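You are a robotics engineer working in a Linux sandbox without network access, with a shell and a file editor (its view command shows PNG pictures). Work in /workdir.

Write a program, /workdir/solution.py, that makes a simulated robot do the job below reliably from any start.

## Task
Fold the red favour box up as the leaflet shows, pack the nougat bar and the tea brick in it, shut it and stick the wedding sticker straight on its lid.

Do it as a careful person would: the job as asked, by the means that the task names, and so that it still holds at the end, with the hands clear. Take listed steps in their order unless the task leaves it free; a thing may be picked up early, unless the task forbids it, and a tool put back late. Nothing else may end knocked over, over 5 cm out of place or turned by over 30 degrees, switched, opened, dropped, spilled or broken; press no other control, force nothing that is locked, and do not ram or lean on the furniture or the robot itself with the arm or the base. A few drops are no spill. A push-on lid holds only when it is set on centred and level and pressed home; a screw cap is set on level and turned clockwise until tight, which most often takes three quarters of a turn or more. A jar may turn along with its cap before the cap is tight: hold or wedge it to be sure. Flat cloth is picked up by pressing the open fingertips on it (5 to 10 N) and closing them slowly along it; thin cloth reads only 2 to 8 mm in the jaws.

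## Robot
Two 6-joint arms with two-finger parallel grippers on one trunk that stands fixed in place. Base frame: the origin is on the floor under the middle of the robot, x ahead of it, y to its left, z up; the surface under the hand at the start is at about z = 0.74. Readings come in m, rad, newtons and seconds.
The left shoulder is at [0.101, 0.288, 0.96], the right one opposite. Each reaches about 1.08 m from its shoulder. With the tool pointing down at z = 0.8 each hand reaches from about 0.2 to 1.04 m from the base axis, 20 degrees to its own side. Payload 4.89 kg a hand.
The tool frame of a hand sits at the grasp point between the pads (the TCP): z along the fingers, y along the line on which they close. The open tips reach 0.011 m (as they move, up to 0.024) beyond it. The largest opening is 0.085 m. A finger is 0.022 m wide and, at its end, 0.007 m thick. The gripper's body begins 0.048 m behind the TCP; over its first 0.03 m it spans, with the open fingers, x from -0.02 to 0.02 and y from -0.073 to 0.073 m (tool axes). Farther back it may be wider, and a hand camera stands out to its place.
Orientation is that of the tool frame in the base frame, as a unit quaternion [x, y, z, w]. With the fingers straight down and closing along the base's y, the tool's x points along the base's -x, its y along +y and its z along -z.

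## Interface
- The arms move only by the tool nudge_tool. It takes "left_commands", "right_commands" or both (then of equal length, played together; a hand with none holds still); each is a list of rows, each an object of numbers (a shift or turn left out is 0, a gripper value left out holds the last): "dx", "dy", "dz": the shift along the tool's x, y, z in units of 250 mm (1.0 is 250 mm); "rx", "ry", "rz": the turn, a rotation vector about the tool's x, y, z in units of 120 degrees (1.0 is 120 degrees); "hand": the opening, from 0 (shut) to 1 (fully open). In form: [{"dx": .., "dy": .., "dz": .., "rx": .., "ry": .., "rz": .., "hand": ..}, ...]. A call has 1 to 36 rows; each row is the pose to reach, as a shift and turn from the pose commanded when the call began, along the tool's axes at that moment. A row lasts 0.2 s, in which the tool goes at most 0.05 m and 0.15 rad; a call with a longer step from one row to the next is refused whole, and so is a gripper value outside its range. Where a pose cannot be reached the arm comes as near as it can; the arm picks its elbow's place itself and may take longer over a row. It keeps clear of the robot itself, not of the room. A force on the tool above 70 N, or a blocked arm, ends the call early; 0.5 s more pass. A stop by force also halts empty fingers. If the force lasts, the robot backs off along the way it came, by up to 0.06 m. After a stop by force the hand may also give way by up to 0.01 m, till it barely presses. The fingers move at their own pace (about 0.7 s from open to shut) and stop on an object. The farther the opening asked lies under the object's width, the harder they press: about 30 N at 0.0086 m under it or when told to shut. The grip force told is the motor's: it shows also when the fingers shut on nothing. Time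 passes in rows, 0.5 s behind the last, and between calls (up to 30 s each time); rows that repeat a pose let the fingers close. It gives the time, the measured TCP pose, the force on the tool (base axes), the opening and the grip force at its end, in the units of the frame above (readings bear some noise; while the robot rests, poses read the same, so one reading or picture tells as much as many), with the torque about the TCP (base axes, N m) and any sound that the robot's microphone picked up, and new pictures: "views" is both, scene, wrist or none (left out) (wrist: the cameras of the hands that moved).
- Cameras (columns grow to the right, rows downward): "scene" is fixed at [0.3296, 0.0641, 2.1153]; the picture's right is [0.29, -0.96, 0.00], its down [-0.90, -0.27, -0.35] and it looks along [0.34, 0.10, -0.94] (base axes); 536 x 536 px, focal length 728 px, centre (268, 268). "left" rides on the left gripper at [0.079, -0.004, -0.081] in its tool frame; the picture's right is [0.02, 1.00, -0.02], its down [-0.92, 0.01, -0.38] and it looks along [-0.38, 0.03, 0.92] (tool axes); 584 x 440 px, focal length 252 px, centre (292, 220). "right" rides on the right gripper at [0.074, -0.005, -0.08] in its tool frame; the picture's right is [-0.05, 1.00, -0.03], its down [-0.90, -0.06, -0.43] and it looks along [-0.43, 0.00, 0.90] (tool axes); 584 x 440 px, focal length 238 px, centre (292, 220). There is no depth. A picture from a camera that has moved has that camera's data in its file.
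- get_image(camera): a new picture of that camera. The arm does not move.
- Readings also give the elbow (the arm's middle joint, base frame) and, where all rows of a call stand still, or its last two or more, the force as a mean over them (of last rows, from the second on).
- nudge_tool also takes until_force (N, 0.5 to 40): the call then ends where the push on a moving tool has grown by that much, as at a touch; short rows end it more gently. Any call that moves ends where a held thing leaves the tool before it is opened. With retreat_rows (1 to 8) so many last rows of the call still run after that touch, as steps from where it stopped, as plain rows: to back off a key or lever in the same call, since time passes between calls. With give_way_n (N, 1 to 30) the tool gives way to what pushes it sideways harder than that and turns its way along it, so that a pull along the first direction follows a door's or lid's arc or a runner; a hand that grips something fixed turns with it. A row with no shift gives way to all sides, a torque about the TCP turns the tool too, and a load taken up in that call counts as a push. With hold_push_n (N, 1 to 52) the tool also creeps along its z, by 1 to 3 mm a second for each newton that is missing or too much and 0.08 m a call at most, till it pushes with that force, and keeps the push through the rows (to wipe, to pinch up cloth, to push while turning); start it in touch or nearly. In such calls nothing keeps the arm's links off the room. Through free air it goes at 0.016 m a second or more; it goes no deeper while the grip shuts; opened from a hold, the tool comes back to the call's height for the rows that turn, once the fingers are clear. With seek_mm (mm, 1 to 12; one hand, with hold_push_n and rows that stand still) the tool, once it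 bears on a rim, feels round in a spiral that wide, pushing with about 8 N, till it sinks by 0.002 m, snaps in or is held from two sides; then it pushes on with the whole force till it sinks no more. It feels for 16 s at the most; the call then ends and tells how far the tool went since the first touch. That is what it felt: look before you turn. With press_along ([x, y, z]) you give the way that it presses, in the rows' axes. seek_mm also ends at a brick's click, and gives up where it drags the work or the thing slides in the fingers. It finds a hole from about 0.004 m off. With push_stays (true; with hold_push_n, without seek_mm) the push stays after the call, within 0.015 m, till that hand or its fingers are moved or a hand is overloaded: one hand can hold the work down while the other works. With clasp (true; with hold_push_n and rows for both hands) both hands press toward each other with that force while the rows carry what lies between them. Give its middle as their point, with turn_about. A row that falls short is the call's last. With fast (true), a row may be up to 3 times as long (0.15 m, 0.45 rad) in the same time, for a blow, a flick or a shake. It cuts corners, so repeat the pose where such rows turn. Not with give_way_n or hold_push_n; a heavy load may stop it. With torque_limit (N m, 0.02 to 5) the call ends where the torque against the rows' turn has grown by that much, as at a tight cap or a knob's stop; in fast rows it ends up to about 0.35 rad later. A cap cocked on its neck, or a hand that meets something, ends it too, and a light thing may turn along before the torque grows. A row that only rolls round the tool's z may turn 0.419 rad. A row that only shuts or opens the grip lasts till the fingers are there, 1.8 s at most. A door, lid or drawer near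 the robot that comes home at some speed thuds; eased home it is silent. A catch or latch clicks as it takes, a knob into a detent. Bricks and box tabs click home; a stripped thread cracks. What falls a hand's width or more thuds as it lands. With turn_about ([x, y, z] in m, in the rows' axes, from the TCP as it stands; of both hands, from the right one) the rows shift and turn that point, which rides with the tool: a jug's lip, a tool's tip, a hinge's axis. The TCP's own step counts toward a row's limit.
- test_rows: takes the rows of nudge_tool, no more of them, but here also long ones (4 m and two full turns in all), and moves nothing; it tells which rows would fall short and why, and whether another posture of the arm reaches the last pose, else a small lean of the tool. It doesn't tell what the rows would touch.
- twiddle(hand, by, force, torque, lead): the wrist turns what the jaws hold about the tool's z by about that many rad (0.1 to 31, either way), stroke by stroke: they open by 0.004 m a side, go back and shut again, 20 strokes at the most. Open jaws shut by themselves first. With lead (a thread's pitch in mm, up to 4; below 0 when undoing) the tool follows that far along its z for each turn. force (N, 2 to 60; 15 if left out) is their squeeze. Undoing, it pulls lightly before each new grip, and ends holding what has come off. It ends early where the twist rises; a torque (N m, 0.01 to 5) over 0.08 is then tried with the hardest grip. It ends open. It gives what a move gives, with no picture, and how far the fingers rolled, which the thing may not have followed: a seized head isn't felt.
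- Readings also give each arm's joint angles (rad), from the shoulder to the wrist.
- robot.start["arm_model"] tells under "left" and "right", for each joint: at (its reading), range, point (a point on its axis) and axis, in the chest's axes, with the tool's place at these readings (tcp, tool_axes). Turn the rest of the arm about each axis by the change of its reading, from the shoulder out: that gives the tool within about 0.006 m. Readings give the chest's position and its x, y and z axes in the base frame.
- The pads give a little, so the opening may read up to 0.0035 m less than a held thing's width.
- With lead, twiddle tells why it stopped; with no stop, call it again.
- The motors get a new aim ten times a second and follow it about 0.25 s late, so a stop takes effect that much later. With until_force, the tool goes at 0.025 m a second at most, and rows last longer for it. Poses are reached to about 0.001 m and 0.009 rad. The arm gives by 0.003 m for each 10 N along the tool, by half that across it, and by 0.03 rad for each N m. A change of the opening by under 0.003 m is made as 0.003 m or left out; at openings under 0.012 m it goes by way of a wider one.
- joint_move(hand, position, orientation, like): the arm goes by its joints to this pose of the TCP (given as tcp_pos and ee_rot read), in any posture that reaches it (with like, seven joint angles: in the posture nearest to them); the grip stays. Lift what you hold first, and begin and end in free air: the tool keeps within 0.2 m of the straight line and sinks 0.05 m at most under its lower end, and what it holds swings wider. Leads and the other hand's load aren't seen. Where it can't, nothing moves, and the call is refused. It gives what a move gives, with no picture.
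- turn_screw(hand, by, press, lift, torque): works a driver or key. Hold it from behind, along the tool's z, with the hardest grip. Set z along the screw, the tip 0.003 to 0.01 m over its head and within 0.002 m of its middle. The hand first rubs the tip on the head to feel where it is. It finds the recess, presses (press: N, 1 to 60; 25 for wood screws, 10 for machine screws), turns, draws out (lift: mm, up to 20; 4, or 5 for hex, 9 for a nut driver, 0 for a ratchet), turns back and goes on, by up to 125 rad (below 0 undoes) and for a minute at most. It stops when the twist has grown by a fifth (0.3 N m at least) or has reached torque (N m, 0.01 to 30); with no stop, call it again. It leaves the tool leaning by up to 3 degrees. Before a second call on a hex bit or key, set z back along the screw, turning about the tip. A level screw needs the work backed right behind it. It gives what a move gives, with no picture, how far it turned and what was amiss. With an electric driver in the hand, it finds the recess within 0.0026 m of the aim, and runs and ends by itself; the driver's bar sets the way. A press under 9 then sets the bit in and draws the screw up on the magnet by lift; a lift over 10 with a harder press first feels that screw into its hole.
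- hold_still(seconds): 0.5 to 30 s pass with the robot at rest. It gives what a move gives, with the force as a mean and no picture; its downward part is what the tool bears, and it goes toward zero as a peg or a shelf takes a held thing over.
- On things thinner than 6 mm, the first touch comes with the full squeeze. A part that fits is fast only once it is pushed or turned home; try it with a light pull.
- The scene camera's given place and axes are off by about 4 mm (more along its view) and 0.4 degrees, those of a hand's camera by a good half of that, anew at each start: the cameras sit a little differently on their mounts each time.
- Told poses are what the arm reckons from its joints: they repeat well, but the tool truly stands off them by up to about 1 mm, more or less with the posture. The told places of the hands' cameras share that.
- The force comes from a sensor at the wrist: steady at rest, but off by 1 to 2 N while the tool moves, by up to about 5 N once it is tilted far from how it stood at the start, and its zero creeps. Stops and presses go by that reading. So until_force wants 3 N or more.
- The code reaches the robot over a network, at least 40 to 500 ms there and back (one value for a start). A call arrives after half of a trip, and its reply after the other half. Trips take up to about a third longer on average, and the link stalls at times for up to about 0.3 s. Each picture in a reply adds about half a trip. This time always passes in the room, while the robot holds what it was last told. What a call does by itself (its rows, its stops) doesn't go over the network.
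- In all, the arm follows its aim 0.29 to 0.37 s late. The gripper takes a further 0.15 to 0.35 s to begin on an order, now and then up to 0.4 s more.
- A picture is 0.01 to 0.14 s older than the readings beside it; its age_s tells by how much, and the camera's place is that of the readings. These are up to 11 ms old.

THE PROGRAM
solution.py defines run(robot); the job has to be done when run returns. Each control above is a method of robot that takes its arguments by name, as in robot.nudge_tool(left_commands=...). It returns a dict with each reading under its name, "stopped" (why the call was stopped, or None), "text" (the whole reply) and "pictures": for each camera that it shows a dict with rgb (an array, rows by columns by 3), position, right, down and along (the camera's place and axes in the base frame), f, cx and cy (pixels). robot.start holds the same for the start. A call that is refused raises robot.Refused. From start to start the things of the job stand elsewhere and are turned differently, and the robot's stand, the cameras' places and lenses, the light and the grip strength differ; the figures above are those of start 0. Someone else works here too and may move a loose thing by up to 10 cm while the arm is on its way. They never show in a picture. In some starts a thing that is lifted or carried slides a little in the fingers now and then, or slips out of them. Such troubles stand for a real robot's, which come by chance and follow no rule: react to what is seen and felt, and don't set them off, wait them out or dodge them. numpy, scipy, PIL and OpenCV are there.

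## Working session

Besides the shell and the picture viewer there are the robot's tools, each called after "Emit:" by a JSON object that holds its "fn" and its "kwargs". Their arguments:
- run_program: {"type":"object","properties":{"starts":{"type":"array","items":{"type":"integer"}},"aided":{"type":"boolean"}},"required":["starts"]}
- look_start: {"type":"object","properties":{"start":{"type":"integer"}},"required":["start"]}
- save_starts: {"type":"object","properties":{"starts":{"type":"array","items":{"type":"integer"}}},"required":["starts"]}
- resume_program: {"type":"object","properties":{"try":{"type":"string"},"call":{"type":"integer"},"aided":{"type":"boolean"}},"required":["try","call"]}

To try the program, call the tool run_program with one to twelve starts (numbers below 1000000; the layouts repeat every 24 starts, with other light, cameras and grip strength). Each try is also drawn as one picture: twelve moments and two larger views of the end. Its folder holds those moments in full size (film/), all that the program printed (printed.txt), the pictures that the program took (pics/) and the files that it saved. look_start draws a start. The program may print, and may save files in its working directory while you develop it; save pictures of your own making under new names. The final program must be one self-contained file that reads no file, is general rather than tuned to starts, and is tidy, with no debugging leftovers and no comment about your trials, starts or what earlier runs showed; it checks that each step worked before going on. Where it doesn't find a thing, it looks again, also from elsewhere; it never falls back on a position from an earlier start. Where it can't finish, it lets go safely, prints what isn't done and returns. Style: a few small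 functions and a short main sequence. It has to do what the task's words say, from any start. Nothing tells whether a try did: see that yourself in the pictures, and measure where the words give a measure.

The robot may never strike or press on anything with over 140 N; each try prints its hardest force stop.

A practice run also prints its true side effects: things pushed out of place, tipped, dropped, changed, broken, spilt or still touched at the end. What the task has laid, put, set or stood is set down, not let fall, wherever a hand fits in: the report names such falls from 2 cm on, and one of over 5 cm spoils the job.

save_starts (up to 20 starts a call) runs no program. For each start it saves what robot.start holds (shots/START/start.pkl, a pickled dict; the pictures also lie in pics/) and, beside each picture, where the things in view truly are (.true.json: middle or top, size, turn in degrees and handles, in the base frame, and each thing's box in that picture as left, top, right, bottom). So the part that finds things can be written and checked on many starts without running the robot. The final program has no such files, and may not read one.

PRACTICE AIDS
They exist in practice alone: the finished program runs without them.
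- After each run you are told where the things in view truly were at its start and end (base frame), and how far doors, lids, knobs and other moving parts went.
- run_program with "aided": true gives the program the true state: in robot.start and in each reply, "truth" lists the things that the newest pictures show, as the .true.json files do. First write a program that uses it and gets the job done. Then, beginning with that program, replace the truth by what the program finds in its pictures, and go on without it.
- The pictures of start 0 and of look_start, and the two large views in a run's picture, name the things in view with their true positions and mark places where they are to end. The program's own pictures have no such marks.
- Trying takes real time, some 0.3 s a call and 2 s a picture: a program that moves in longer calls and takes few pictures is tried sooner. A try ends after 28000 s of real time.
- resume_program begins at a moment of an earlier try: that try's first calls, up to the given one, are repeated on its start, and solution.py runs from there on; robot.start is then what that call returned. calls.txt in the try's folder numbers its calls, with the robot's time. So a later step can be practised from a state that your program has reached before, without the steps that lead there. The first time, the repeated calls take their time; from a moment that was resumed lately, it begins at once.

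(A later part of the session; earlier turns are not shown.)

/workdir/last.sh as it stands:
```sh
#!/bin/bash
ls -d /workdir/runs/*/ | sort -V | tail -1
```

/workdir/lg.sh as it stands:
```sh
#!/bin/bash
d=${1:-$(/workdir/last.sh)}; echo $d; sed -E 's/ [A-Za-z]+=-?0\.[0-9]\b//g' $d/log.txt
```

Emit:
{"fn": "run_program", "kwargs": {"starts": [8], "aided": true}}

```text
start 8: the program ran to its end; ended at 530 s after 228 calls; force stops 0; side effects: fav box right inner is still touched; picture: runs/044_start8/film.png
truly, at the start (base frame, m): red favour box middle [0.718, 0.135, 0.746], turned -86.0 degrees; nougat bar middle [0.739, 0.453, 0.754], turned 14.0 degrees; red favour box inside top [0.722, 0.135, 0.747], turned -86.0 degrees; tea brick middle [0.821, 0.351, 0.754], turned -33.0 degrees; wedding sticker middle [0.871, -0.253, 0.818], turned -87.0 degrees; red favour box right inner wall middle [0.733, -0.061, 0.746], turned to 0.0 degrees (shut 90.0, open 0.0); red favour box right wall top middle [0.73, -0.025, 0.746], turned to 0.0 degrees (shut 90.0, open 0.0); red favour box right front ear middle [0.641, 0.019, 0.746], turned to -0.0 degrees (shut 90.0, open 0.0); red favour box right outer wall middle [0.728, 0.012, 0.746], turned to -0.0 degrees (shut 90.0, open 0.0); red favour box left inner wall middle [0.704, 0.331, 0.746], turned to 0.0 degrees (shut 90.0, open 0.0); red favour box left wall top middle [0.706, 0.294, 0.746], turned to 0.0 degrees (shut 90.0, open 0.0); red favour box left front ear middle [0.624, 0.238, 0.746], turned to -0.0 degrees (shut 90.0, open 0.0); red favour box right back ear middle [0.813, 0.032, 0.746], turned to 0.0 degrees (shut 90.0, open 0.0); red favour box left outer wall middle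 [0.709, 0.258, 0.746], turned to -0.0 degrees (shut 90.0, open 0.0); label feeder middle [0.916, -0.251, 0.782], turned -87.0 degrees; red favour box front wall middle [0.631, 0.128, 0.746], turned to 0.0 degrees (shut 90.0, open 0.0)
truly, at the end (base frame, m): red favour box middle [0.71, 0.074, 0.746], turned -91.0 degrees; nougat bar middle [0.739, 0.453, 0.754], turned 14.0 degrees; red favour box inside top [0.714, 0.074, 0.747], turned -91.0 degrees; tea brick middle [0.821, 0.351, 0.754], turned -33.0 degrees; wedding sticker middle [0.871, -0.253, 0.818], turned -87.0 degrees; red favour box right inner wall middle [0.707, -0.122, 0.746], turned to 0.2 degrees (shut 90.0, open 0.0); red favour box right wall top middle [0.708, -0.086, 0.746], turned to -0.0 degrees (shut 90.0, open 0.0); red favour box right outer wall middle [0.708, -0.049, 0.746], turned to -0.2 degrees (shut 90.0, open 0.0); red favour box left inner wall middle [0.711, 0.174, 0.817], turned to 70.4 degrees (shut 90.0, open 0.0); red favour box left wall top middle [0.711, 0.205, 0.802], turned to 36.3 degrees (shut 90.0, open 0.0); red favour box left front ear middle [0.674, 0.166, 0.782], turned to 78.6 degrees (shut 90.0, open 0.0); red favour box right back ear middle [0.745, -0.013, 0.782], turned to 87.5 degrees (shut 90.0, open 0.0); red favour box right front ear middle [0.669, -0.022, 0.781], turned to 63.3 degrees (shut 90.0, open 0.0); red favour box left outer wall middle [0.711, 0.184, 0.772], turned to 52.5 degrees (shut 90.0, open 0.0); red favour box left lid wing middle [0.785, 0.177, 0.864], turned to 0.6 degrees (shut 90.0, open 0.0); red favour box front wall middle [0.649, 0.075, 0.778], turned to 79.3 degrees (shut 90.0, open 0.0)
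truly, parts that move: red favour box right inner wall turns from 90 (shut) to 0 (open) degrees: 0 at the start, 0 to 8 on the way, 0.2 at the end; red favour box right wall top turns from 90 (shut) to 0 (open) degrees: 0 at the start, -0.4 to 5.2 on the way, -0 at the end; red favour box right front ear turns from 90 (shut) to 0 (open) degrees: -0 at the start, -23.8 to 139.8 on the way, 63.3 at the end; red favour box right outer wall turns from 90 (shut) to 0 (open) degrees: -0 at the start, -8.4 to 0.7 on the way, -0.2 at the end; red favour box left inner wall turns from 90 (shut) to 0 (open) degrees: 0 at the start, 0 to 119.3 on the way, 70.4 at the end; red favour box left wall top turns from 90 (shut) to 0 (open) degrees: 0 at the start, -2.9 to 79.5 on the way, 36.3 at the end; red favour box left front ear turns from 90 (shut) to 0 (open) degrees: -0 at the start, -23.8 to 138.1 on the way, 78.6 at the end; red favour box right back ear turns from 90 (shut) to 0 (open) degrees: 0 at the start, -25.7 to 151 on the way, 87.5 at the end
```

```bash
cd /workdir && ./lg.sh; tail -5 $(./last.sh)/trace.txt
```

```text
/workdir/runs/044_start8/
survey err [-0.3 -0.7 -0.9] 0.0 LWH [180.8 108.4  66.9] [ 1.8  0.4 -0.3]
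#20 bars tea err [ 12.1 -51.5  -0.4] 8.0
#46 take_front_wall F=43(43)  
#57 slide_blank F=89(88)  
#81 raise_back_wall B=52  
#92 overfold_wall B=86(85) | Lbe=-11 Rbe=-11
#104 overfold_wall F=87(87) | Lfe=-10 Rfe=-10
#109 fold_ears Lfe=-10(-10)  
#116 fold_ears Lfe=80(78)  
#119 fold_ears Lbe=-14(-11)  
#127 fold_ears mv -6,0/2 Lbe=93(94)  
#140 fold_ears Rfe=-10(-10)  
#147 fold_ears Rfe=80(79)  
#150 fold_ears Rbe=-15(-11)  
#158 fold_ears Rbe=88(88) | Rfe=74
#171 fold_side | B=80 F=83 Rfe=62
#189 raise_outer_wall Li=34(36)  
#204 fold_side Lo=40 Li=16(34)!!  
 #210 pressed -6,78,71 f-3,-2,34 g0 Lbe=114 Lfe=107 Li=16 Lo=93 Lt=80
 #218 shut 2,86,24 f-0,-3,-2 g9 box 1,0,6/0/1 Lbe=90 Lfe=90 Li=113 Lt=66
#228 fold_side mv 17,5/-10 Lo=93(52)!! F=79(79) B=80 | Lfe=79 Li=70 Lt=36
EXC Trouble('a side wall does not hold') ['fold_box:1109', 'fold_side:1045', 'check:24']
#221 press_tabs_home:1020 l:6,86,88.2 f29,-20,1 g71.2 
#222 press_tabs_home:1021 l:7,85,86.2 f3,-6,-1 g58.8 T
#223 press_tabs_home:1022 l:6,82,73.1 f-6,-9,39 g0.0 
#224 press_tabs_home:1023 l:6,86,87.7 f1,-1,0 g0.0 
#225 stand_by:714 l:-19,135,125.3 f1,-1,-0 g85.2 
```

```bash
cd /workdir && ls && wc -l src/*.py dev/spy.py && cat src/a_motion.py src/b_box.py
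```

```text
__pycache__
aud.sh
dev
last.sh
lg.sh
mk.sh
mkd.sh
mkt.sh
mont.py
off.sh
pics
runs
shots
solution.py
src
start0
tab.py
v
  209 src/a_motion.py
   79 src/b_box.py
  382 src/c_sight.py
  472 src/d_fold.py
  117 src/e_pack.py
  122 dev/spy.py
 1381 total
"""Folds the red favour box, packs the two bars, shuts the lid and puts the sticker on.

Lengths are in mm and angles in degrees. The box frame has its origin on the table under the
middle of the box's floor, x toward the lid, y to the left. A side is +1 (left) or -1 (right).
"""
import re

import cv2
import numpy as np
from scipy.spatial.transform import Rotation

X, Y, Z = np.eye(3)
LEFT, RIGHT = 1, -1
TOUCHED, LOST = 'as much as was asked', 'left the tool'
DOWN = np.diag([-1.0, 1.0, -1.0])


class Trouble(Exception):
    """A step did not work and cannot be put right."""


def check(worked, complaint):
    if not worked:
        raise Trouble(complaint)


def unit(v):
    return np.asarray(v, float) / np.linalg.norm(v)


def rot(axis, degrees):
    return Rotation.from_rotvec(unit(axis) * np.radians(degrees)).as_matrix()


def sin(degrees):
    return np.sin(np.radians(degrees))


def cos(degrees):
    return np.cos(np.radians(degrees))


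def span(first, last, step):
    return np.linspace(first, last, int(np.ceil(abs(last - first) / step)) + 1)


def tool(spin=0, lean_x=0, lean_y=0):
    """Fingers down and closing along y, spun about the vertical, the wrist leant toward +x and +y."""
    return rot(Y, lean_x) @ rot(X, -lean_y) @ rot(Z, spin) @ DOWN


def tip_reach(gap):
    """How far the fingertips stand beyond the TCP at this opening."""
    return np.sqrt(57.5 ** 2 - (gap / 2 - 5.5) ** 2) - 33


class Frame:
    def __init__(self, origin=(0, 0, 0), yaw=0.0):
        self.origin, self.yaw = np.array(origin, float), yaw

    @property
    def axes(self):
        return rot(Z, self.yaw)

    def world(self, point):
        return self.origin + np.asarray(point, float) @ self.axes.T

    def local(self, point):
        return (np.asarray(point, float) - self.origin) @ self.axes


WORLD = Frame()
STILL = (None,)


class Hand:
    """One arm. A waypoint is (point between the fingertips, tool axes, opening), in a frame."""

    def __init__(self, robot, side, readings):
        self.robot, self.side, self.readings = robot, side, readings
        self.name = 'left' if side == LEFT else 'right'
        self.gap = self.width
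        self.shoulder = np.add(readings['chest position'], robot.start['arm_model'][self.name]['point'][0]) * 1000

    def read(self, key):
        return np.array(self.readings[f'{self.name}_{key}'], float)

    @property
    def pose(self):
        return self.read('tcp_pos') * 1000, Rotation.from_quat(self.read('ee_rot')).as_matrix()

    @property
    def width(self):
        return float(self.read('gripper_width')) * 1000

    def tip(self, frame):
        place, axes = self.pose
        return frame.local(place + axes[:, 2] * tip_reach(self.gap))

    def axes(self, frame):
        return frame.axes.T @ self.pose[1]

    def force(self, frame):
        return self.read('ft_force') @ frame.axes

    def parts(self):
        """The corners of blocks that hold the fingers, the hand's camera and its wrist, in the base frame."""
        def block(*slices):
            return tip + np.array([(x, y, -back) for back, xs, ys in slices for x in xs for y in ys]) @ axes.T

        tip, axes, half = self.tip(WORLD), self.axes(WORLD), self.width / 2
        for sign in (1, -1):
            slices = [(back, (-wide, wide), (sign * inner, sign * outer)) for back, wide, inner, outer in (
                (-3, 14, half - 3, half + 11), (36, 17, half - 3, half + 23), (52, 22, half - 6, half + 34), (85, 23, 0, 74))]
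            yield from (block(*pair) for pair in zip(slices, slices[1:]))
        yield block((66, (-23, 23), (-40, 40)), (105, (-40, 40), (-45, 45)), (330, (-60, 60), (-60, 60)))

    def slack(self, frame, tip, axes):
        """How much farther the arm could stretch with its shut fingertips in this pose."""
        along = frame.axes @ axes[:, 2]
        wrist = frame.world(tip) - 266 * along - self.shoulder
        distance = np.hypot(*wrist[:2])
        bearing = np.arctan2(wrist[1], wrist[0]) + self.side * np.arcsin(134 / distance)
        link = unit([-along[2], along[0] * np.cos(bearing) + along[1] * np.sin(bearing)])
        return 817 - np.linalg.norm([np.sqrt(distance ** 2 - 134 ** 2), wrist[2]] - 100 * link)

    def within_reach(self, frame, tip, axes):
        """These tool axes, with the wrist leant toward the shoulder as far as the reach needs."""
        about = np.cross(tip - frame.local(self.shoulder), Z)
        for lean in range(40):
            if self.slack(frame, tip, rot(about, lean) @ axes) > 10:
                return rot(about, lean) @ axes
        raise Trouble(f'the {self.name} hand cannot reach')

    def nudge(self, rows, **options):
        reply = self.robot.nudge_tool(**{self.name + '_commands': rows}, **options)
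        self.readings.update(reply)
        if 'out of reach' in reply['text']:
            raise Trouble(f'the {self.name} hand cannot reach')
        if reply['stopped'] and not any(words in reply['stopped'] for words in (TOUCHED, LOST)):
            raise Trouble(f"the {self.name} hand was {reply['stopped']}")
        return reply

    def plan(self, frame, waypoints, step, turn):
        """Cuts the way through the waypoints into TCP poses one row apart."""
        tip, axes, gap = self.tip(frame), self.axes(frame), self.gap
        poses = []
        for waypoint in waypoints:
            to_tip, to_axes, to_gap = (old if new is None else new for old, new in
                                       zip((tip, axes, gap), (*waypoint, None, None)))
            shift, swing = np.subtract(to_tip, tip), Rotation.from_matrix(axes.T @ to_axes).as_rotvec()
            count = int(np.ceil(max(np.linalg.norm(shift) / step, np.degrees(np.linalg.norm(swing)) / turn, 1)))
            for part in np.arange(1, count + 1) / count:
                now = frame.axes @ axes @ Rotation.from_rotvec(swing * part).as_matrix()
                opening = gap + (to_gap - gap) * part
                poses.append((frame.world(tip + shift * part) - now[:, 2] * tip_reach(opening), now, opening))
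            tip, axes, gap = np.array(to_tip, float), to_axes, to_gap
        return poses

    def row(self, start, place, axes, gap):
        change = [*(place - start[0]) @ start[1] / 250,
                  *Rotation.from_matrix(start[1].T @ axes).as_rotvec(degrees=True) / 120]
        row = dict(zip(('dx', 'dy', 'dz', 'rx', 'ry', 'rz'), map(float, change)))
        if gap != self.gap:
            row['hand'], self.gap = float(np.clip(gap / 85, 0, 1)), gap
        return row

    def move(self, frame, *waypoints, step=40, turn=8, **options):
        """Goes through the waypoints; only a touch that was asked for ends the way early."""
        poses, start = self.plan(frame, waypoints, step, turn), self.pose
        while poses:
            batch = poses[:36]
            stopped = self.nudge([self.row(start, *pose) for pose in batch], **options)['stopped']
            if not stopped:
                poses, start = poses[36:], batch[-1]
            elif TOUCHED in stopped:
                return True
            else:
                poses, start = poses[int(re.search(r'row (\d+)', stopped)[1]) - 1:], self.pose
                self.gap = self.width
        return False

    def shift(self, frame, by, **options):
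        return self.move(frame, (self.tip(frame) + by,), **options)

    def grip(self, gap):
        self.gap = gap
        self.nudge([{'hand': gap / 85}])
        return self.width

    def touch(self, frame, by, force=3):
        """Moves by at most this much; tells whether something was met."""
        return self.shift(frame, by, step=2.5, until_force=force)

    def push(self, frame, along, force, *waypoints, **options):
        """Goes through the waypoints while it keeps up a push."""
        return self.move(frame, *waypoints, hold_push_n=force,
                         press_along=(unit(along) @ self.axes(frame)).tolist(), **options)

    def press(self, force):
        """Presses straight down, with no drag to a side, until the hand is next moved."""
        self.push(WORLD, -Z, force, *[STILL] * 5, push_stays=True)
        for _ in range(2):
            drag = self.force(WORLD) * [1, 1, 0]
            if np.linalg.norm(drag) > 3.5:
                self.push(WORLD, -Z, force, (self.tip(WORLD) + .17 * drag,), STILL, STILL, push_stays=True)

    def wait(self, seconds):
        self.readings.update(self.robot.hold_still(seconds=seconds))


FRONT, BACK = -1, 1
SIDES = ENDS = (1, -1)
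CARD = 3.0


class Box(Frame):
    """The carton: where it lies, its length, width and height, and how far each flap is folded."""

    def __init__(self, origin, yaw, size, folds=()):
        super().__init__(origin, yaw)
        self.L, self.W, self.H = size
        self.folds = dict(folds)

    def flaps(self):
        """Each flap as it lies flat: name, parent, a point of its crease, outward, along, outline."""
        L, W, H = self.L, self.W, self.H

        def both(*half):
            return [*half, *[(out, -along) for out, along in half[::-1]]]

        wall, lid, tuck, ear, wing = L / 2 - 3, L / 2 - 10.4, L / 2 - 16, .45 * W, H - 9
        yield 'floor', None, -W / 2 * X, X, Y, both((0, L / 2), (W, L / 2))
        yield ('wall', FRONT), 'floor', -W / 2 * X, -X, Y, both((0, wall), (H, wall), (H, 11), (H - 8, 8), (H - 11, 2))
        yield ('wall', BACK), 'floor', W / 2 * X, X, Y, both((0, wall), (H + 1, wall))
        yield 'lid', ('wall', BACK), (W / 2 + H + 1) * X, X, Y, both((0, lid), (W - 3, lid))
        yield 'tuck', 'lid', (1.5 * W + H - 2) * X, X, Y, both((0, tuck), (H - 27, tuck), (H - 13, tuck - 6), (H - 7, tuck - 20))
        for side in SIDES:
            out = side * Y
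            for end in ENDS:
                yield (('ear', end, side), ('wall', end), end * W / 2 * X + (L / 2 - 3.5) * out, out, end * X,
                       [(0, 3.5), (ear, 3.5), (ear, H - 17), (25, H - 3), (0, H - 3)])
            yield ('outer', side), 'floor', L / 2 * out, out, X, both((0, W / 2 + 1), (H, W / 2 + 1))
            yield ('rim', side), ('outer', side), (L / 2 + H) * out, out, X, both((0, W / 2 - 3), (6.9, W / 2 - 3))
            yield ('inner', side), ('rim', side), (L / 2 + H + 6.9) * out, out, X, both((0, W / 2 - 3), (H - 2.5, W / 2 - 6))
            yield (('wing', side), 'lid', (W / 2 + H + 1) * X + lid * out, out, X,
                   np.array([(0, .01), (.26, .05), (.52, .165), (.75, .3), (.92, .43), (1, .57), (1, .72), (0, .88)]) * (wing, W - 3))

    def panels(self):
        """Each flap as it now stands: a point of its crease, its axes (outward, along, inner face), its outline."""
        moves, panels = {None: (np.eye(3), CARD / 2 * Z)}, {}
        for name, parent, crease, outward, along, outline in self.flaps():
            turn, shift = moves[parent]
            place, turn = turn @ crease + shift, turn @ rot(np.cross(outward, Z), self.folds.get(name, 0))
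            moves[name] = turn, place - turn @ crease
            panels[name] = place, np.array([outward, along, Z]) @ turn.T, np.array(outline, float)
        return panels

    def faces(self):
        """The card's red faces and its bare cut edges, each as (corners, outward normal, whether it is red)."""
        panels, faces = self.panels(), []
        places, lines = zip(*[(place, axes[1]) for place, axes, _ in panels.values()])
        for place, axes, outline in panels.values():
            ring, lift = place + outline @ axes[:2], axes[2] * CARD / 2
            faces += [(ring + lift, lift, True), (ring - lift, -lift, True)]
            on_crease = np.linalg.norm(np.cross(ring[:, None] - places, lines), axis=2) < 1
            after = np.roll(ring, -1, 0)
            normals = np.cross(after - ring, np.cross(ring, after).sum(0))
            for a, b, normal, crease in zip(ring, after, normals, (on_crease & np.roll(on_crease, -1, 0)).any(1)):
                faces.append((np.array([a + lift, b + lift, b - lift, a - lift]), normal, crease))
        return faces


class Block(Frame):
    """A bar or the sticker: a block round its origin."""

    def __init__(self, origin, yaw, size):
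        super().__init__(origin, yaw)
        self.size = np.array(size, float)

    def faces(self):
        square = np.array([(1, 1, 1), (-1, 1, 1), (-1, -1, 1), (1, -1, 1)]) / 2
        return [(sign * np.roll(square, k, 1) * self.size, sign * np.roll(Z, k), True) for k in range(3) for sign in (1, -1)]

    def outline(self):
        """Points all round its top, in the base frame."""
        top = self.faces()[0][0]
        return self.world(np.linspace(top, np.roll(top, 1, 0), 6, endpoint=False).reshape(-1, 3))
```

```bash
cd /workdir && cat src/d_fold.py
```

```text
def bear_on(hand, frame, place, axes, gap, force):
    """Comes down on this place and keeps pressing on it."""
    hand.move(frame, (place + 30 * Z, axes, gap), (place + 15 * Z,))
    check(hand.touch(frame, -25 * Z, 4), 'the card is not under the hand')
    hand.press(force)


def let_go(hand, frame, height):
    hand.shift(frame, 20 * Z, step=10)
    hand.shift(frame, (height - hand.tip(frame)[2]) * Z)


def hold_side_flap(job, side, spin):
    box, hand = job.box, job.hand[side]
    place, axes = np.array([0, side * (box.L / 2 + box.H + 28), CARD]), tool(spin, 0, side * 6)
    hand.move(box, (place + [-10, 0, 107], axes, 55))
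    bear_on(hand, box, place, axes, 55, 45)


def hold_floor(job, side):
    box, hand = job.box, job.hand[side]
    place, axes = np.array([35 - box.W / 2, side * (box.L / 2 - 58), CARD]), tool(0, -8, side * 8)
    hand.move(box, ((-40, side * 120, 100), axes, 0), ((-32, place[1], 100),))
    bear_on(hand, box, place, axes, 0, 35)


def hold_rim(job, side):
    box, hand = job.box, job.hand[side]
    place = np.array([-14, side * (box.L / 2 + 7), box.H])
    hand.move(box, (place + [0, side * 30, 60], tool(-90 * side, 0, side * 25), 44), (place + 12 * Z,))
    check(hand.touch(box, -20 * Z), 'the rim is not under the hand')
    hand.push(box, [0, -side * .15, -1], 45, *[STILL] * 8, push_stays=True)


def leave_rim(job, side):
    job.hand[side].shift(job.box, [0, side * 10, 22], step=10)
    job.hand[side].shift(job.box, [0, side * 50, 30])


def stand_by(job, side):
    """The open hand waits over its end of the box, from where its camera sees the walls."""
    job.hand[side].move(job.box, ((-20, side * (job.box.L / 2 + 45), 125), tool(0, -10, side * 10), 85))


def change_hands(job, side):
    """This hand takes over holding the box by its rim, unless it holds it already."""
    if job.hand[side].tip(job.box)[2] > job.box.H + 20:
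        leave_rim(job, -side)
        stand_by(job, -side)
        job.look()
        hold_rim(job, side)


def nearer_hand(job):
    return max(SIDES, key=lambda side: job.hand[side].slack(job.box, 130 * X, tool()) + 20 * side)


def lift_flap(box, hand, crease, outward, length, axes, force):
    """The shut fingers bear on the flap's cut edge and carry it up round its crease."""
    def ray(angle):
        return outward * cos(angle) + Z * sin(angle)

    edge = crease + outward * (length + 11)
    hand.move(box, (edge - 20 * outward + 45 * Z, axes, 0), (edge - 20 * outward + 12 * Z,))
    hand.touch(box, -11 * Z)
    level = np.clip(hand.tip(box)[2] - 2.3, 0, 2) * Z
    hand.move(box, (edge - 20 * outward + 7 * Z,), (edge + 6 * outward + 7 * Z,), (edge + 6 * outward + level,), step=7)
    hand.move(box, (edge + 5 * outward + level,))
    hand.touch(box, -18 * outward, 3.5)
    hand.touch(box, -5 * Z, 6)
    hand.push(box, -ray(10), force, *[STILL] * 8, push_stays=True)
    centre = hand.tip(box) - length * outward
    for first, last, step in ((0, 12, 1.5), (12, 32, 3), (32, 54, 4), (54, 74, 4)):
        arc = [(centre + length * ray(angle),) for angle in span(first, last, step)[1:]]
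        hand.push(box, -ray((first + last) / 2), force, *arc, push_stays=True)
        if np.linalg.norm(hand.tip(box) - centre) < length - 22:
            break
    hand.wait(2)
    hand.shift(box, 20 * Z + 3 * outward)


def pinch(hand, box, *way):
    hand.move(box, *way, (None, None, 0), *[STILL] * 6, step=10)
    check(.8 < hand.width < 6, 'the card is not between the fingers')


def take_front_wall(job, side):
    """Lifts the front wall off the table and takes hold of it."""
    box, hand = job.box, job.hand[side]
    other, place = job.hand[-side], np.array([box.W / 2 - 37, side * 15, CARD])
    bear_on(other, box, place, other.within_reach(box, place, tool(90 * side, 0, -side * 35)), 50, 52)
    job.look()
    crease = np.array([-box.W / 2, side * 26, 0])
    hand.move(box, (crease + [-box.H, side * 60, 90], tool(), 0))
    for force in (16, 20, 24, 24):
        lift_flap(box, hand, crease, -X, box.H, tool(), force)
        hand.move(box, (crease + [-38, 0, box.H + 15], tool(-90 * side, 0, side * 15), 60))
        if job.angle(('wall', FRONT), 35) > 20:
            return pinch(hand, box, (crease + [-38, 0, 22],), (crease + [-25, 0, 22],), (crease + (box.H - 22) * Z,))
    raise Trouble('the front wall does not come up')


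def reach_lacking(job, spot, first):
    """By how much the farthest moves of the folding would fall short with the blank at this spot."""
    L, W, H = job.box.L, job.box.W, job.box.H
    poses = [(-first, (W / 2 + H + 38, -first * 110, 95), tool(0, 0, -first * 35)),
             (first, (W / 2 + .8 * (H + W) + 20, first * (L / 2 + 15), 125), tool(0, -15, first * 42)),
             (first, (.85 * W, first * 26, W + H - 25), tool(0, 0, first * 15)), (LEFT, (-20, 0, 90), tool(0, 10))]
    poses += [(side, (W / 2 + 32, side * (L / 2 + 65), 70), tool(0, 0, side * 52)) for side in SIDES]
    return sum(2 * max(15 - job.hand[side].slack(spot, tip, axes), 0) for side, tip, axes in poses)


def crowding(spot, things, areas):
    """How far the things come into these areas (near x, far x, half width) about the spot."""
    x, y, _ = spot.local([thing.outline() for thing in things]).T
    depths = [np.minimum(np.minimum(x - near, far - x), wide - abs(y)) for near, far, wide in areas]
    return np.maximum(np.max(depths, axis=(0, 1)), 0).sum()


def best_spot(job):
    """Where the blank lies well on the table, in reach of both hands and clear of the other things."""
    box, edge, (L, W, H) = job.box, job.edge, (job.box.L, job.box.W, job.box.H)
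    sticker, bars = job.sticker(), job.loose_bars(2)
    feeder = Block(sticker.world(40 * X), sticker.yaw, np.add(FEEDER, 10 * X))
    blank = [(-W / 2, W / 2, L / 2 + 2 * H + 8), (-W / 2 - 20, 1.5 * W + H - 20, L / 2 + 47), (0, 1.5 * W + 2 * H - 9, L / 2 - 16)]
    fingers = [(-25, 25, L / 2 + H + 105), (0, W / 2 + 55, L / 2 + 80)] + [(a - 10, b + 10, c + 10) for a, b, c in blank]
    hands = [(-70, 70, L / 2 + 2 * H + 80), (0, W / 2 + 100, L / 2 + 190), (0, W / 2 + H + 80, 200), (0, 2 * (W + H) - 40, L / 2 + 30)]
    corners = [(-W / 2 + back, side * y, 0) for side in SIDES for back, y in ((0, L / 2), (30, L / 2 + 2 * H))]
    depth, across, _ = edge.local(box.origin)

    def cost(spot):
        halfway = Frame((spot.origin + box.origin) / 2, (spot.yaw + box.yaw) / 2)
        return (3 * max(32 - edge.local(spot.world(corners))[:, 0].min(), 0) + 2 * crowding(spot, [feeder], hands)
                + 3 * crowding(spot, bars, fingers) + crowding(halfway, [feeder, *bars], blank)
                + .03 * np.linalg.norm(spot.origin - box.origin) + .05 * abs(spot.yaw - box.yaw))

    spots = [Frame(edge.world([x, across + y, 0]), edge.yaw + turn) for x in span(depth + 10, W / 2 + 28, 12)
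             for y in span(-240, 240, 15) for turn in span(-24, 24, 3)]
    best = (np.inf,)
    for least, spot in sorted(zip(map(cost, spots), spots), key=lambda entry: entry[0]):
        if least >= best[0]:
            break
        for first in SIDES:
            holding = max(-job.hand[-first].slack(box, W / 4 * X, tool(0, 0, -first * 35)), 0)
            best = min(best, (least + reach_lacking(job, spot, first) + holding, spot, first), key=lambda entry: entry[0])
    return best[1:]


def slide_blank(job, side, spot):
    """Draws the blank to the spot by its front wall."""
    box, hand, other = job.box, job.hand[side], job.hand[-side]
    let_go(other, box, 30)
    aside = (40, -side * 70, 70)
    other.move(box, (aside, other.within_reach(box, aside, other.axes(box)), 0))
    other.move(spot, ((0, -side * 240, 130), tool(0, -10, -side * 20)))
    tip, axes = hand.tip(box), hand.axes(box)
    hand.shift(box, 3 * Z)
    hand.move(spot, (tip + 3 * Z, axes), (tip,), step=10, turn=2.5)
    box.origin, box.yaw = spot.origin, spot.yaw
    box.folds['wall', FRONT] = 90
    job.look(('wall', FRONT))


def break_back_crease(job, side):
    """Swings the floor up by the front wall while the lid is held down, and lays it back."""
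    box, hand, other = job.box, job.hand[side], job.hand[-side]
    centre, x = hand.tip(box) + box.W * X, box.W / 2 + box.H + 38

    def swing(first, last):
        hand.move(box, *[(centre + box.W * (Z * sin(angle) - X * cos(angle)),) for angle in span(first, last, 5)])

    other.move(box, ((x - 50, -side * 90, 110), tool(0, -10, -side * 30), 0), ((x, -side * 60, 80), tool(-90 * side, -5, -side * 35)))
    bear_on(other, box, np.array([x, -side * 60, CARD]), tool(-90 * side, 0, -side * 35), 0, 30)
    swing(0, 110)
    hand.wait(5)
    swing(110, 65)
    let_go(other, box, 40)
    other.move(box, ((x, -side * 110, 95),), ((x - 40, -side * 190, 130),))
    swing(65, 0)


def wall_point(box, end, angle, y, radius=None):
    """Where the shut fingertips are when they bear on the outside of a long wall."""
    radius = radius or box.H - 11
    return np.array([end * (box.W / 2 + 11 + radius * cos(angle) + 1.5 * sin(angle)), y,
                     CARD + radius * sin(angle) - 1.5 * cos(angle)])


def overfold_wall(job, hand, end, way):
    """Presses a long wall far past upright, and farther if it springs back too much."""
    box, angle = job.box, 148
    for _ in range(3):
        arc = [(wall_point(box, end, a, hand.side * 35),) for a in span(133, angle, 3)]
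        hand.move(box, *way[1:], *arc, step=12)
        for _ in range(5):
            miss = hand.tip(box)[2] - arc[-1][0][2] if hand.force(box)[2] < 45 else 0
            hand.move(box, (hand.tip(box) - .9 * miss * Z,), *[STILL] * 4)
        hand.move(box, *way[::-1], step=15)
        rest = job.angle(('wall', end), 85)
        if rest > 84 or angle == 162:
            break
        angle = min(angle + (87 - rest) / .6, 162)
    check(75 < rest < 100, 'a long wall does not stay upright')


def raise_back_wall(job, side):
    box, hand = job.box, job.hand[side]
    edge, radius = side * (box.L / 2 - 16), box.H + box.W + 5

    def under_lid(angle, short=0):
        lean = np.interp(angle, [40, 90], [-15, 0])
        axes = tool(0, lean, side * np.interp(angle, [50, 90], [42, 55]))
        place = box.W / 2 * X + radius * (X * cos(angle) + Z * sin(angle)) + rot(Y, lean) @ [11, edge, -15]
        return place + axes[:, 2] * (25 - short), axes, 0

    check(job.angle(('wall', BACK), 55) > 38, 'the back wall does not come up')
    hand.move(box, under_lid(35, 70), *map(under_lid, span(35, 108, 5)), (wall_point(box, BACK, 108, edge, 140),))
    way = [(wall_point(box, BACK, angle, edge), tool(0, 0, side * 55)) for angle in (65, 108, 120, 133)]
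    overfold_wall(job, hand, BACK, [*way, (wall_point(box, BACK, 133, side * 35), tool(0, 0, side * 25))])
    behind = box.W / 2 + 55
    hand.move(box, ((behind, edge, 70),), ((behind, edge + side * 30, 90),), ((behind - 5, side * 180, 110),), step=15)


def raise_front_wall(job, side):
    box, hand = job.box, job.hand[side]
    before = -box.W / 2 - 75
    way = [(wall_point(box, FRONT, angle, side * 35),) for angle in span(50, 133, 12)]
    hand.move(box, ((-40, side * 190, 100), tool(0, -10, side * 15)), ((before, side * 35, 90),),
              ((before, side * 35, 15), tool(0, 0, side * 10)), way[0])
    overfold_wall(job, hand, FRONT, way)
    hand.shift(box, 55 * Z)


def fold_long_walls(job, side, spot):
    """One hand folds, the other keeps the blank down; that one is left on its side flap."""
    box, hand = job.box, job.hand[side]
    take_front_wall(job, side)
    slide_blank(job, side, spot)
    break_back_crease(job, side)
    job.hand[-side].move(box, ((0, -side * (box.L / 2 + box.H + 28), 110), tool(0, 0, -side * 10)))
    hold_side_flap(job, -side, 90 * side)
    hand.grip(70)
    hand.move(box, (hand.tip(box) + [-20, 0, 50],), ((0, side * 190, 150), tool(0, -10, side * 45), 0))
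    raise_back_wall(job, side)
    raise_front_wall(job, side)


def turn_front_ear(job, side):
    """Takes the ear between the fingers and turns it in about its crease."""
    box, hand = job.box, job.hand[side]

    def at(angle, gap=4.5, lift=0):
        turn = rot(Y, box.folds['wall', FRONT] - 91) @ rot(Z, -side * angle)
        crease = np.array([-box.W / 2, side * (box.L / 2 - 3.5), lift])
        return crease + turn @ [0, side * (.45 * box.W - 13), box.H - 27], turn @ tool(90 * side), gap

    now = box.folds['ear', FRONT, side]
    hand.move(box, at(now, 44, 55), at(now, 44), at(now), *[STILL] * 4, *map(at, span(now, 140, 8)), *[STILL] * 15)
    hand.move(box, *map(at, span(140, 82, 8)), at(82, 16), STILL, STILL, at(82, 16, 60))


def sweep_back_ear(job, side):
    """The shut fingers pass under the lid's wing, come behind the ear and sweep it round."""
    box, hand = job.box, job.hand[side]
    way = [((box.W / 2 + x, side * (box.L / 2 - 3.5 + y), z), tool(0, lean_x, side * lean_y), 0)
           for x, y, z, lean_x, lean_y in [
               (-30, 72, 75, 0, 48), (32, 62, 42, 0, 48), (32, 26, 15, 0, 50), (0, 28, 15, -3, 50),
               (-20, 26, 16, -10, 49), (-34, 16, 20, -16, 42), (-38, 4, 22, -20, 30), (-38, -12, 20, -20, 25),
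               (-34, -23, 15, -21, 20), (-28, -30, 11, -23, 15)]]
    hand.move(box, ((-50, side * (box.L / 2 + 40), 110), tool(0, -5, side * 25), 0), *way[:3])
    hand.move(box, *way[3:], *[STILL] * 20, step=6)
    hand.move(box, *way[-2:4:-1], ((0, side * (box.L / 2 + 40), 50),), step=15)


def fold_ears(job, side):
    stand_by(job, side)
    job.box.folds.update({('ear', end, side): -12 for end in ENDS})
    for end, fold in ((FRONT, turn_front_ear), (BACK, sweep_back_ear)):
        job.angle(('ear', end, side), -10)
        for _ in range(3):
            fold(job, side)
            stand_by(job, side)
            if job.angle(('ear', end, side), 50, 80) > 60:
                break
        check(job.box.folds['ear', end, side] > 45, 'an ear does not stay folded in')


def raise_outer_wall(job, side):
    """Lifts the end of the side flap, takes hold of it and pulls the outer wall upright."""
    box, hand, out = job.box, job.hand[side], side * Y
    crease = out * (box.L / 2 + box.H + 3.4)
    for force in (13, 17, 20, 20):
        hand.move(box, (crease + 40 * out + 110 * Z, tool(-90 * side), 0))
        lift_flap(box, hand, crease, out, box.H + 1, tool(-90 * side), force)
        hand.move(box, (crease + 44 * out + (box.H + 15) * Z, tool(), 70))
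        if job.angle(('inner', side), 35) > 20:
            break
    else:
        raise Trouble('a side flap does not come up')
    pinch(hand, box, (crease + 44 * out + 16 * Z, tool(0, 0, side * 20)), (crease + 26 * out + 20 * Z,),
          (crease + 3 * out + (box.H - 20) * Z, tool(0, -6)))
    centre = hand.tip(box) - box.H * out
    hand.move(box, *[(centre + box.H * (out * cos(angle) + Z * sin(angle)),) for angle in span(0, 86, 5)], *[STILL] * 15)
    hand.grip(50)
    hand.shift(box, 40 * Z + 20 * out)
    box.folds.update({('outer', side): 48, ('rim', side): 20, ('inner', side): 25})


def crease_rim(job, side):
    """Tips the inner wall over into the box and presses the rim between the two walls flat."""
    box, hand = job.box, job.hand[side]

    def at(out, up):
        return (-6, side * (box.L / 2 + out + 11), box.H + up), tool(-90 * side, -12), 0

    hand.move(box, at(95, 70), at(95, 10))
    hand.move(box, at(50, 0), at(20, 16), at(-4, 22), at(-14, 14), step=10)
    hand.push(box, -Z, 35, *[STILL] * 5, push_stays=True)
    hand.push(box, -Z, 35, (hand.tip(box) - side * 7 * Y,), *[STILL] * 20, step=1.5, push_stays=True)
    job.rep('pressed', 's' + hand.name[0], [side])
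    hand.move(box, at(-15, 10), at(0, 20), at(60, 20), step=10)


def roll_inner_wall(job, side):
    """Straddles both walls of the side and shuts them on the ears."""
    box, hand, high = job.box, job.hand[side], job.box.H - 14

    def at(angle, radius, lean, gap, short=0):
        axes = tool(0, -7, side * lean)
        outside = np.array([3, side * (box.L / 2 + radius * cos(angle) + 2), 1.5 + radius * sin(angle)])
        return outside - side * axes[:, 1] * max(gap, 11) / 2 - short * axes[:, 2], axes, gap

    hand.move(box, at(42, high, 45, 55, 50), STILL)
    hand.move(box, at(45, high, 45, 55), at(60, high, 45, 55), at(75, high, 38, 54), at(89, high, 25, 52),
              at(90, high - 3, 0, 52), at(90, high - 16, 0, 48), at(90, 22, 0, 36), STILL, step=5, turn=4)
    for wide in (30, 20, 20, 20):
        hand.move(box, at(90, 14.5, 0, wide), STILL, STILL, STILL, step=3)
        hand.move(box, at(90, 15.5, 0, 14), at(90, 16.5, 0, 2), at(90, 22.5, 0, 2), step=.5)
        job.rep('shut', 's' + hand.name[0], [side])
        if hand.width < 11:
            break
    hand.grip(24)
    hand.shift(box, 65 * Z)


def press_tabs_home(job, side):
    box, hand = job.box, job.hand[side]
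    hand.move(box, ((-6, side * (box.L / 2 - 3), box.H + 15), tool(-90 * side, -12), 0))
    hand.touch(box, -20 * Z)
    hand.push(box, -Z, 40, *[STILL] * 12)
    hand.shift(box, 35 * Z)


def fold_side(job, side):
    let_go(job.hand[side], job.box, 110)
    stand_by(job, side)
    hold_floor(job, -side)
    job.look()
    raise_outer_wall(job, side)
    let_go(job.hand[-side], job.box, 110)
    if ('outer', -side) in job.box.folds:
        hold_rim(job, -side)
    else:
        hold_side_flap(job, -side, 90 * side)
    job.look(('outer', side), ('inner', side))
    crease_rim(job, side)
    roll_inner_wall(job, side)
    press_tabs_home(job, side)
    stand_by(job, side)
    job.box.folds.update({(flap, side): 90 for flap in ('outer', 'rim', 'inner')})
    job.box.folds.update({('ear', end, side): 90 for end in ENDS})
    job.look(('outer', side), ('wall', FRONT), ('wall', BACK))
    check(job.box.folds['outer', side] > 84, 'a side wall does not hold')


def sweep_wing(job, side, depth):
    """The shut fingers come behind the wing and sweep it round till it nearly lies on the lid."""
    box, hand = job.box, job.hand[side]
    way = [((box.W / 2 + x, side * (box.L / 2 - 10.4 + y), box.H + 2.5 + z), tool(0, lean_x, side * lean_y), 0)
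           for x, y, z, lean_x, lean_y in [
               (-58, 85, 52, 0, 50), (30, 80, 50, 0, 50), (30, 32, 32, 0, 50), (0, 32, 32, -3, 50),
               (-24, 28, 32, -10, 48), (-38, 14, 34, -16, 44), (-40, 0, 36, -20, 40), (-38, -14, 36, -24, 35),
               (-30, -28, 36, -28, 25), (depth - 19, -36, 36, -30, 15)]]
    hand.move(box, *way[:3])
    hand.move(box, *way[3:], *[STILL] * 20, step=6)
    job.rep('held', 'slr', [side])
    hand.move(box, *way[-2:4:-1], ((0, side * (box.L / 2 + 40), box.H + 50),), step=15)


def fold_wing(job, side):
    depth = -6
    for _ in range(3):
        sweep_wing(job, side, depth)
        stand_by(job, side)
        rest = job.angle(('wing', side), 60, 70)
        if rest > 87:
            return
        depth = min(depth + (91 - rest), 6)
    check(rest > 80, 'a wing of the lid does not stay folded')


def lid_point(box, lid, tuck, radius, off=0):
    """A point on the tuck flap, or off its outer face, at these angles of the lid and the flap."""
    def ray(angle):
        return Z * cos(angle) - X * sin(angle)

    return [box.W / 2, 0, box.H + 2.5] + (box.W - 3) * ray(lid) + radius * ray(lid + tuck) + off * ray(lid + tuck - 90)


def fold_tuck_flap(job, side):
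    """Holds the tuck flap and bends it forward while the lid leans back, out of the way of the packing."""
    box, hand = job.box, job.hand[side]

    def at(part, gap=0, off=0):
        lid, tuck = -55 * part, 112 * part
        return lid_point(box, lid, tuck, box.H - 32 + off) + side * 20 * Y, tool(-90 * side, -lid - tuck, side * 20), gap

    hand.move(box, ((-20, side * 120, 280), at(0)[1], 70), at(0, 70, 45))
    pinch(hand, box, at(0, 70))
    hand.move(box, *map(at, span(0, 1, .05)), *[STILL] * 15)
    hand.move(box, *map(at, span(1, .58, .07)), at(.58, 30), STILL, STILL, at(.58, 30, 50))
    box.folds.update({'lid': -28, 'tuck': 64})
    hand.move(box, ((-30, side * 150, 230), tool(0, -15, side * 10)))
    stand_by(job, side)
    job.look('lid', 'tuck')
    check(box.folds['tuck'] > 45, 'the tuck flap does not stay folded')


def fold_box(job):
    box, hands = job.box, job.hand
    spot, first = best_spot(job)
    fold_long_walls(job, first, spot)
    fold_ears(job, first)
    hold_side_flap(job, first, -90 * first)
    let_go(hands[-first], box, 110)
    fold_ears(job, -first)
    fold_side(job, first)
    fold_side(job, -first)
    fold_wing(job, -first)
    change_hands(job, -first)
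    fold_wing(job, first)
    change_hands(job, -nearer_hand(job))
    fold_tuck_flap(job, nearer_hand(job))


def shut_lid(job, side):
    """Straddles the lid and its tuck flap, guides the flap in behind the front wall and presses the lid down."""
    box, hand = job.box, job.hand[side]
    change_hands(job, -side)

    def at(lid, tuck, radius, lean, gap=None):
        front, across, normal = lid_point(box, lid, tuck, radius, 2.5), rot(Y, -lean) @ X, rot(Y, -lid) @ X
        gap = gap or (lid_point(box, lid, 0, 0, 1.5) - front) @ normal / (across @ normal)
        return front + across * gap / 2 + side * 25 * Y, tool(-90 * side, -lean), gap

    place, axes, gap = at(-32, 45, 42, 15, 44)
    hand.move(box, ((-30, side * 120, 260), axes, gap), (place + [-40, 0, 50],), (place + 30 * Z,), (place,))
    hand.move(box, at(-20, 75, 40, 12, 40), at(0, 88, 36, 0, 38), at(20, 100, 34, 0), at(40, 108, 34, 8),
              at(55, 114, 34, 15), at(64, 112, 32, 15), at(72, 104, 24, 12), step=8)
    job.rep('in', 's' + hand.name[0], [side])
    hand.move(box, ((18 - box.W / 2, side * 25, box.H + 12), tool(-90 * side, 0, side * 5), 50), step=6)
    hand.touch(box, -14 * Z, 10)
    hand.wait(5)
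    hand.shift(box, 60 * Z, step=10)
    box.folds.update({'lid': 90, 'tuck': 90})
    leave_rim(job, -side)
    stand_by(job, -side)
    stand_by(job, side)
    job.look('lid')
    check(box.folds['lid'] > 86, 'the lid does not stay shut')
```

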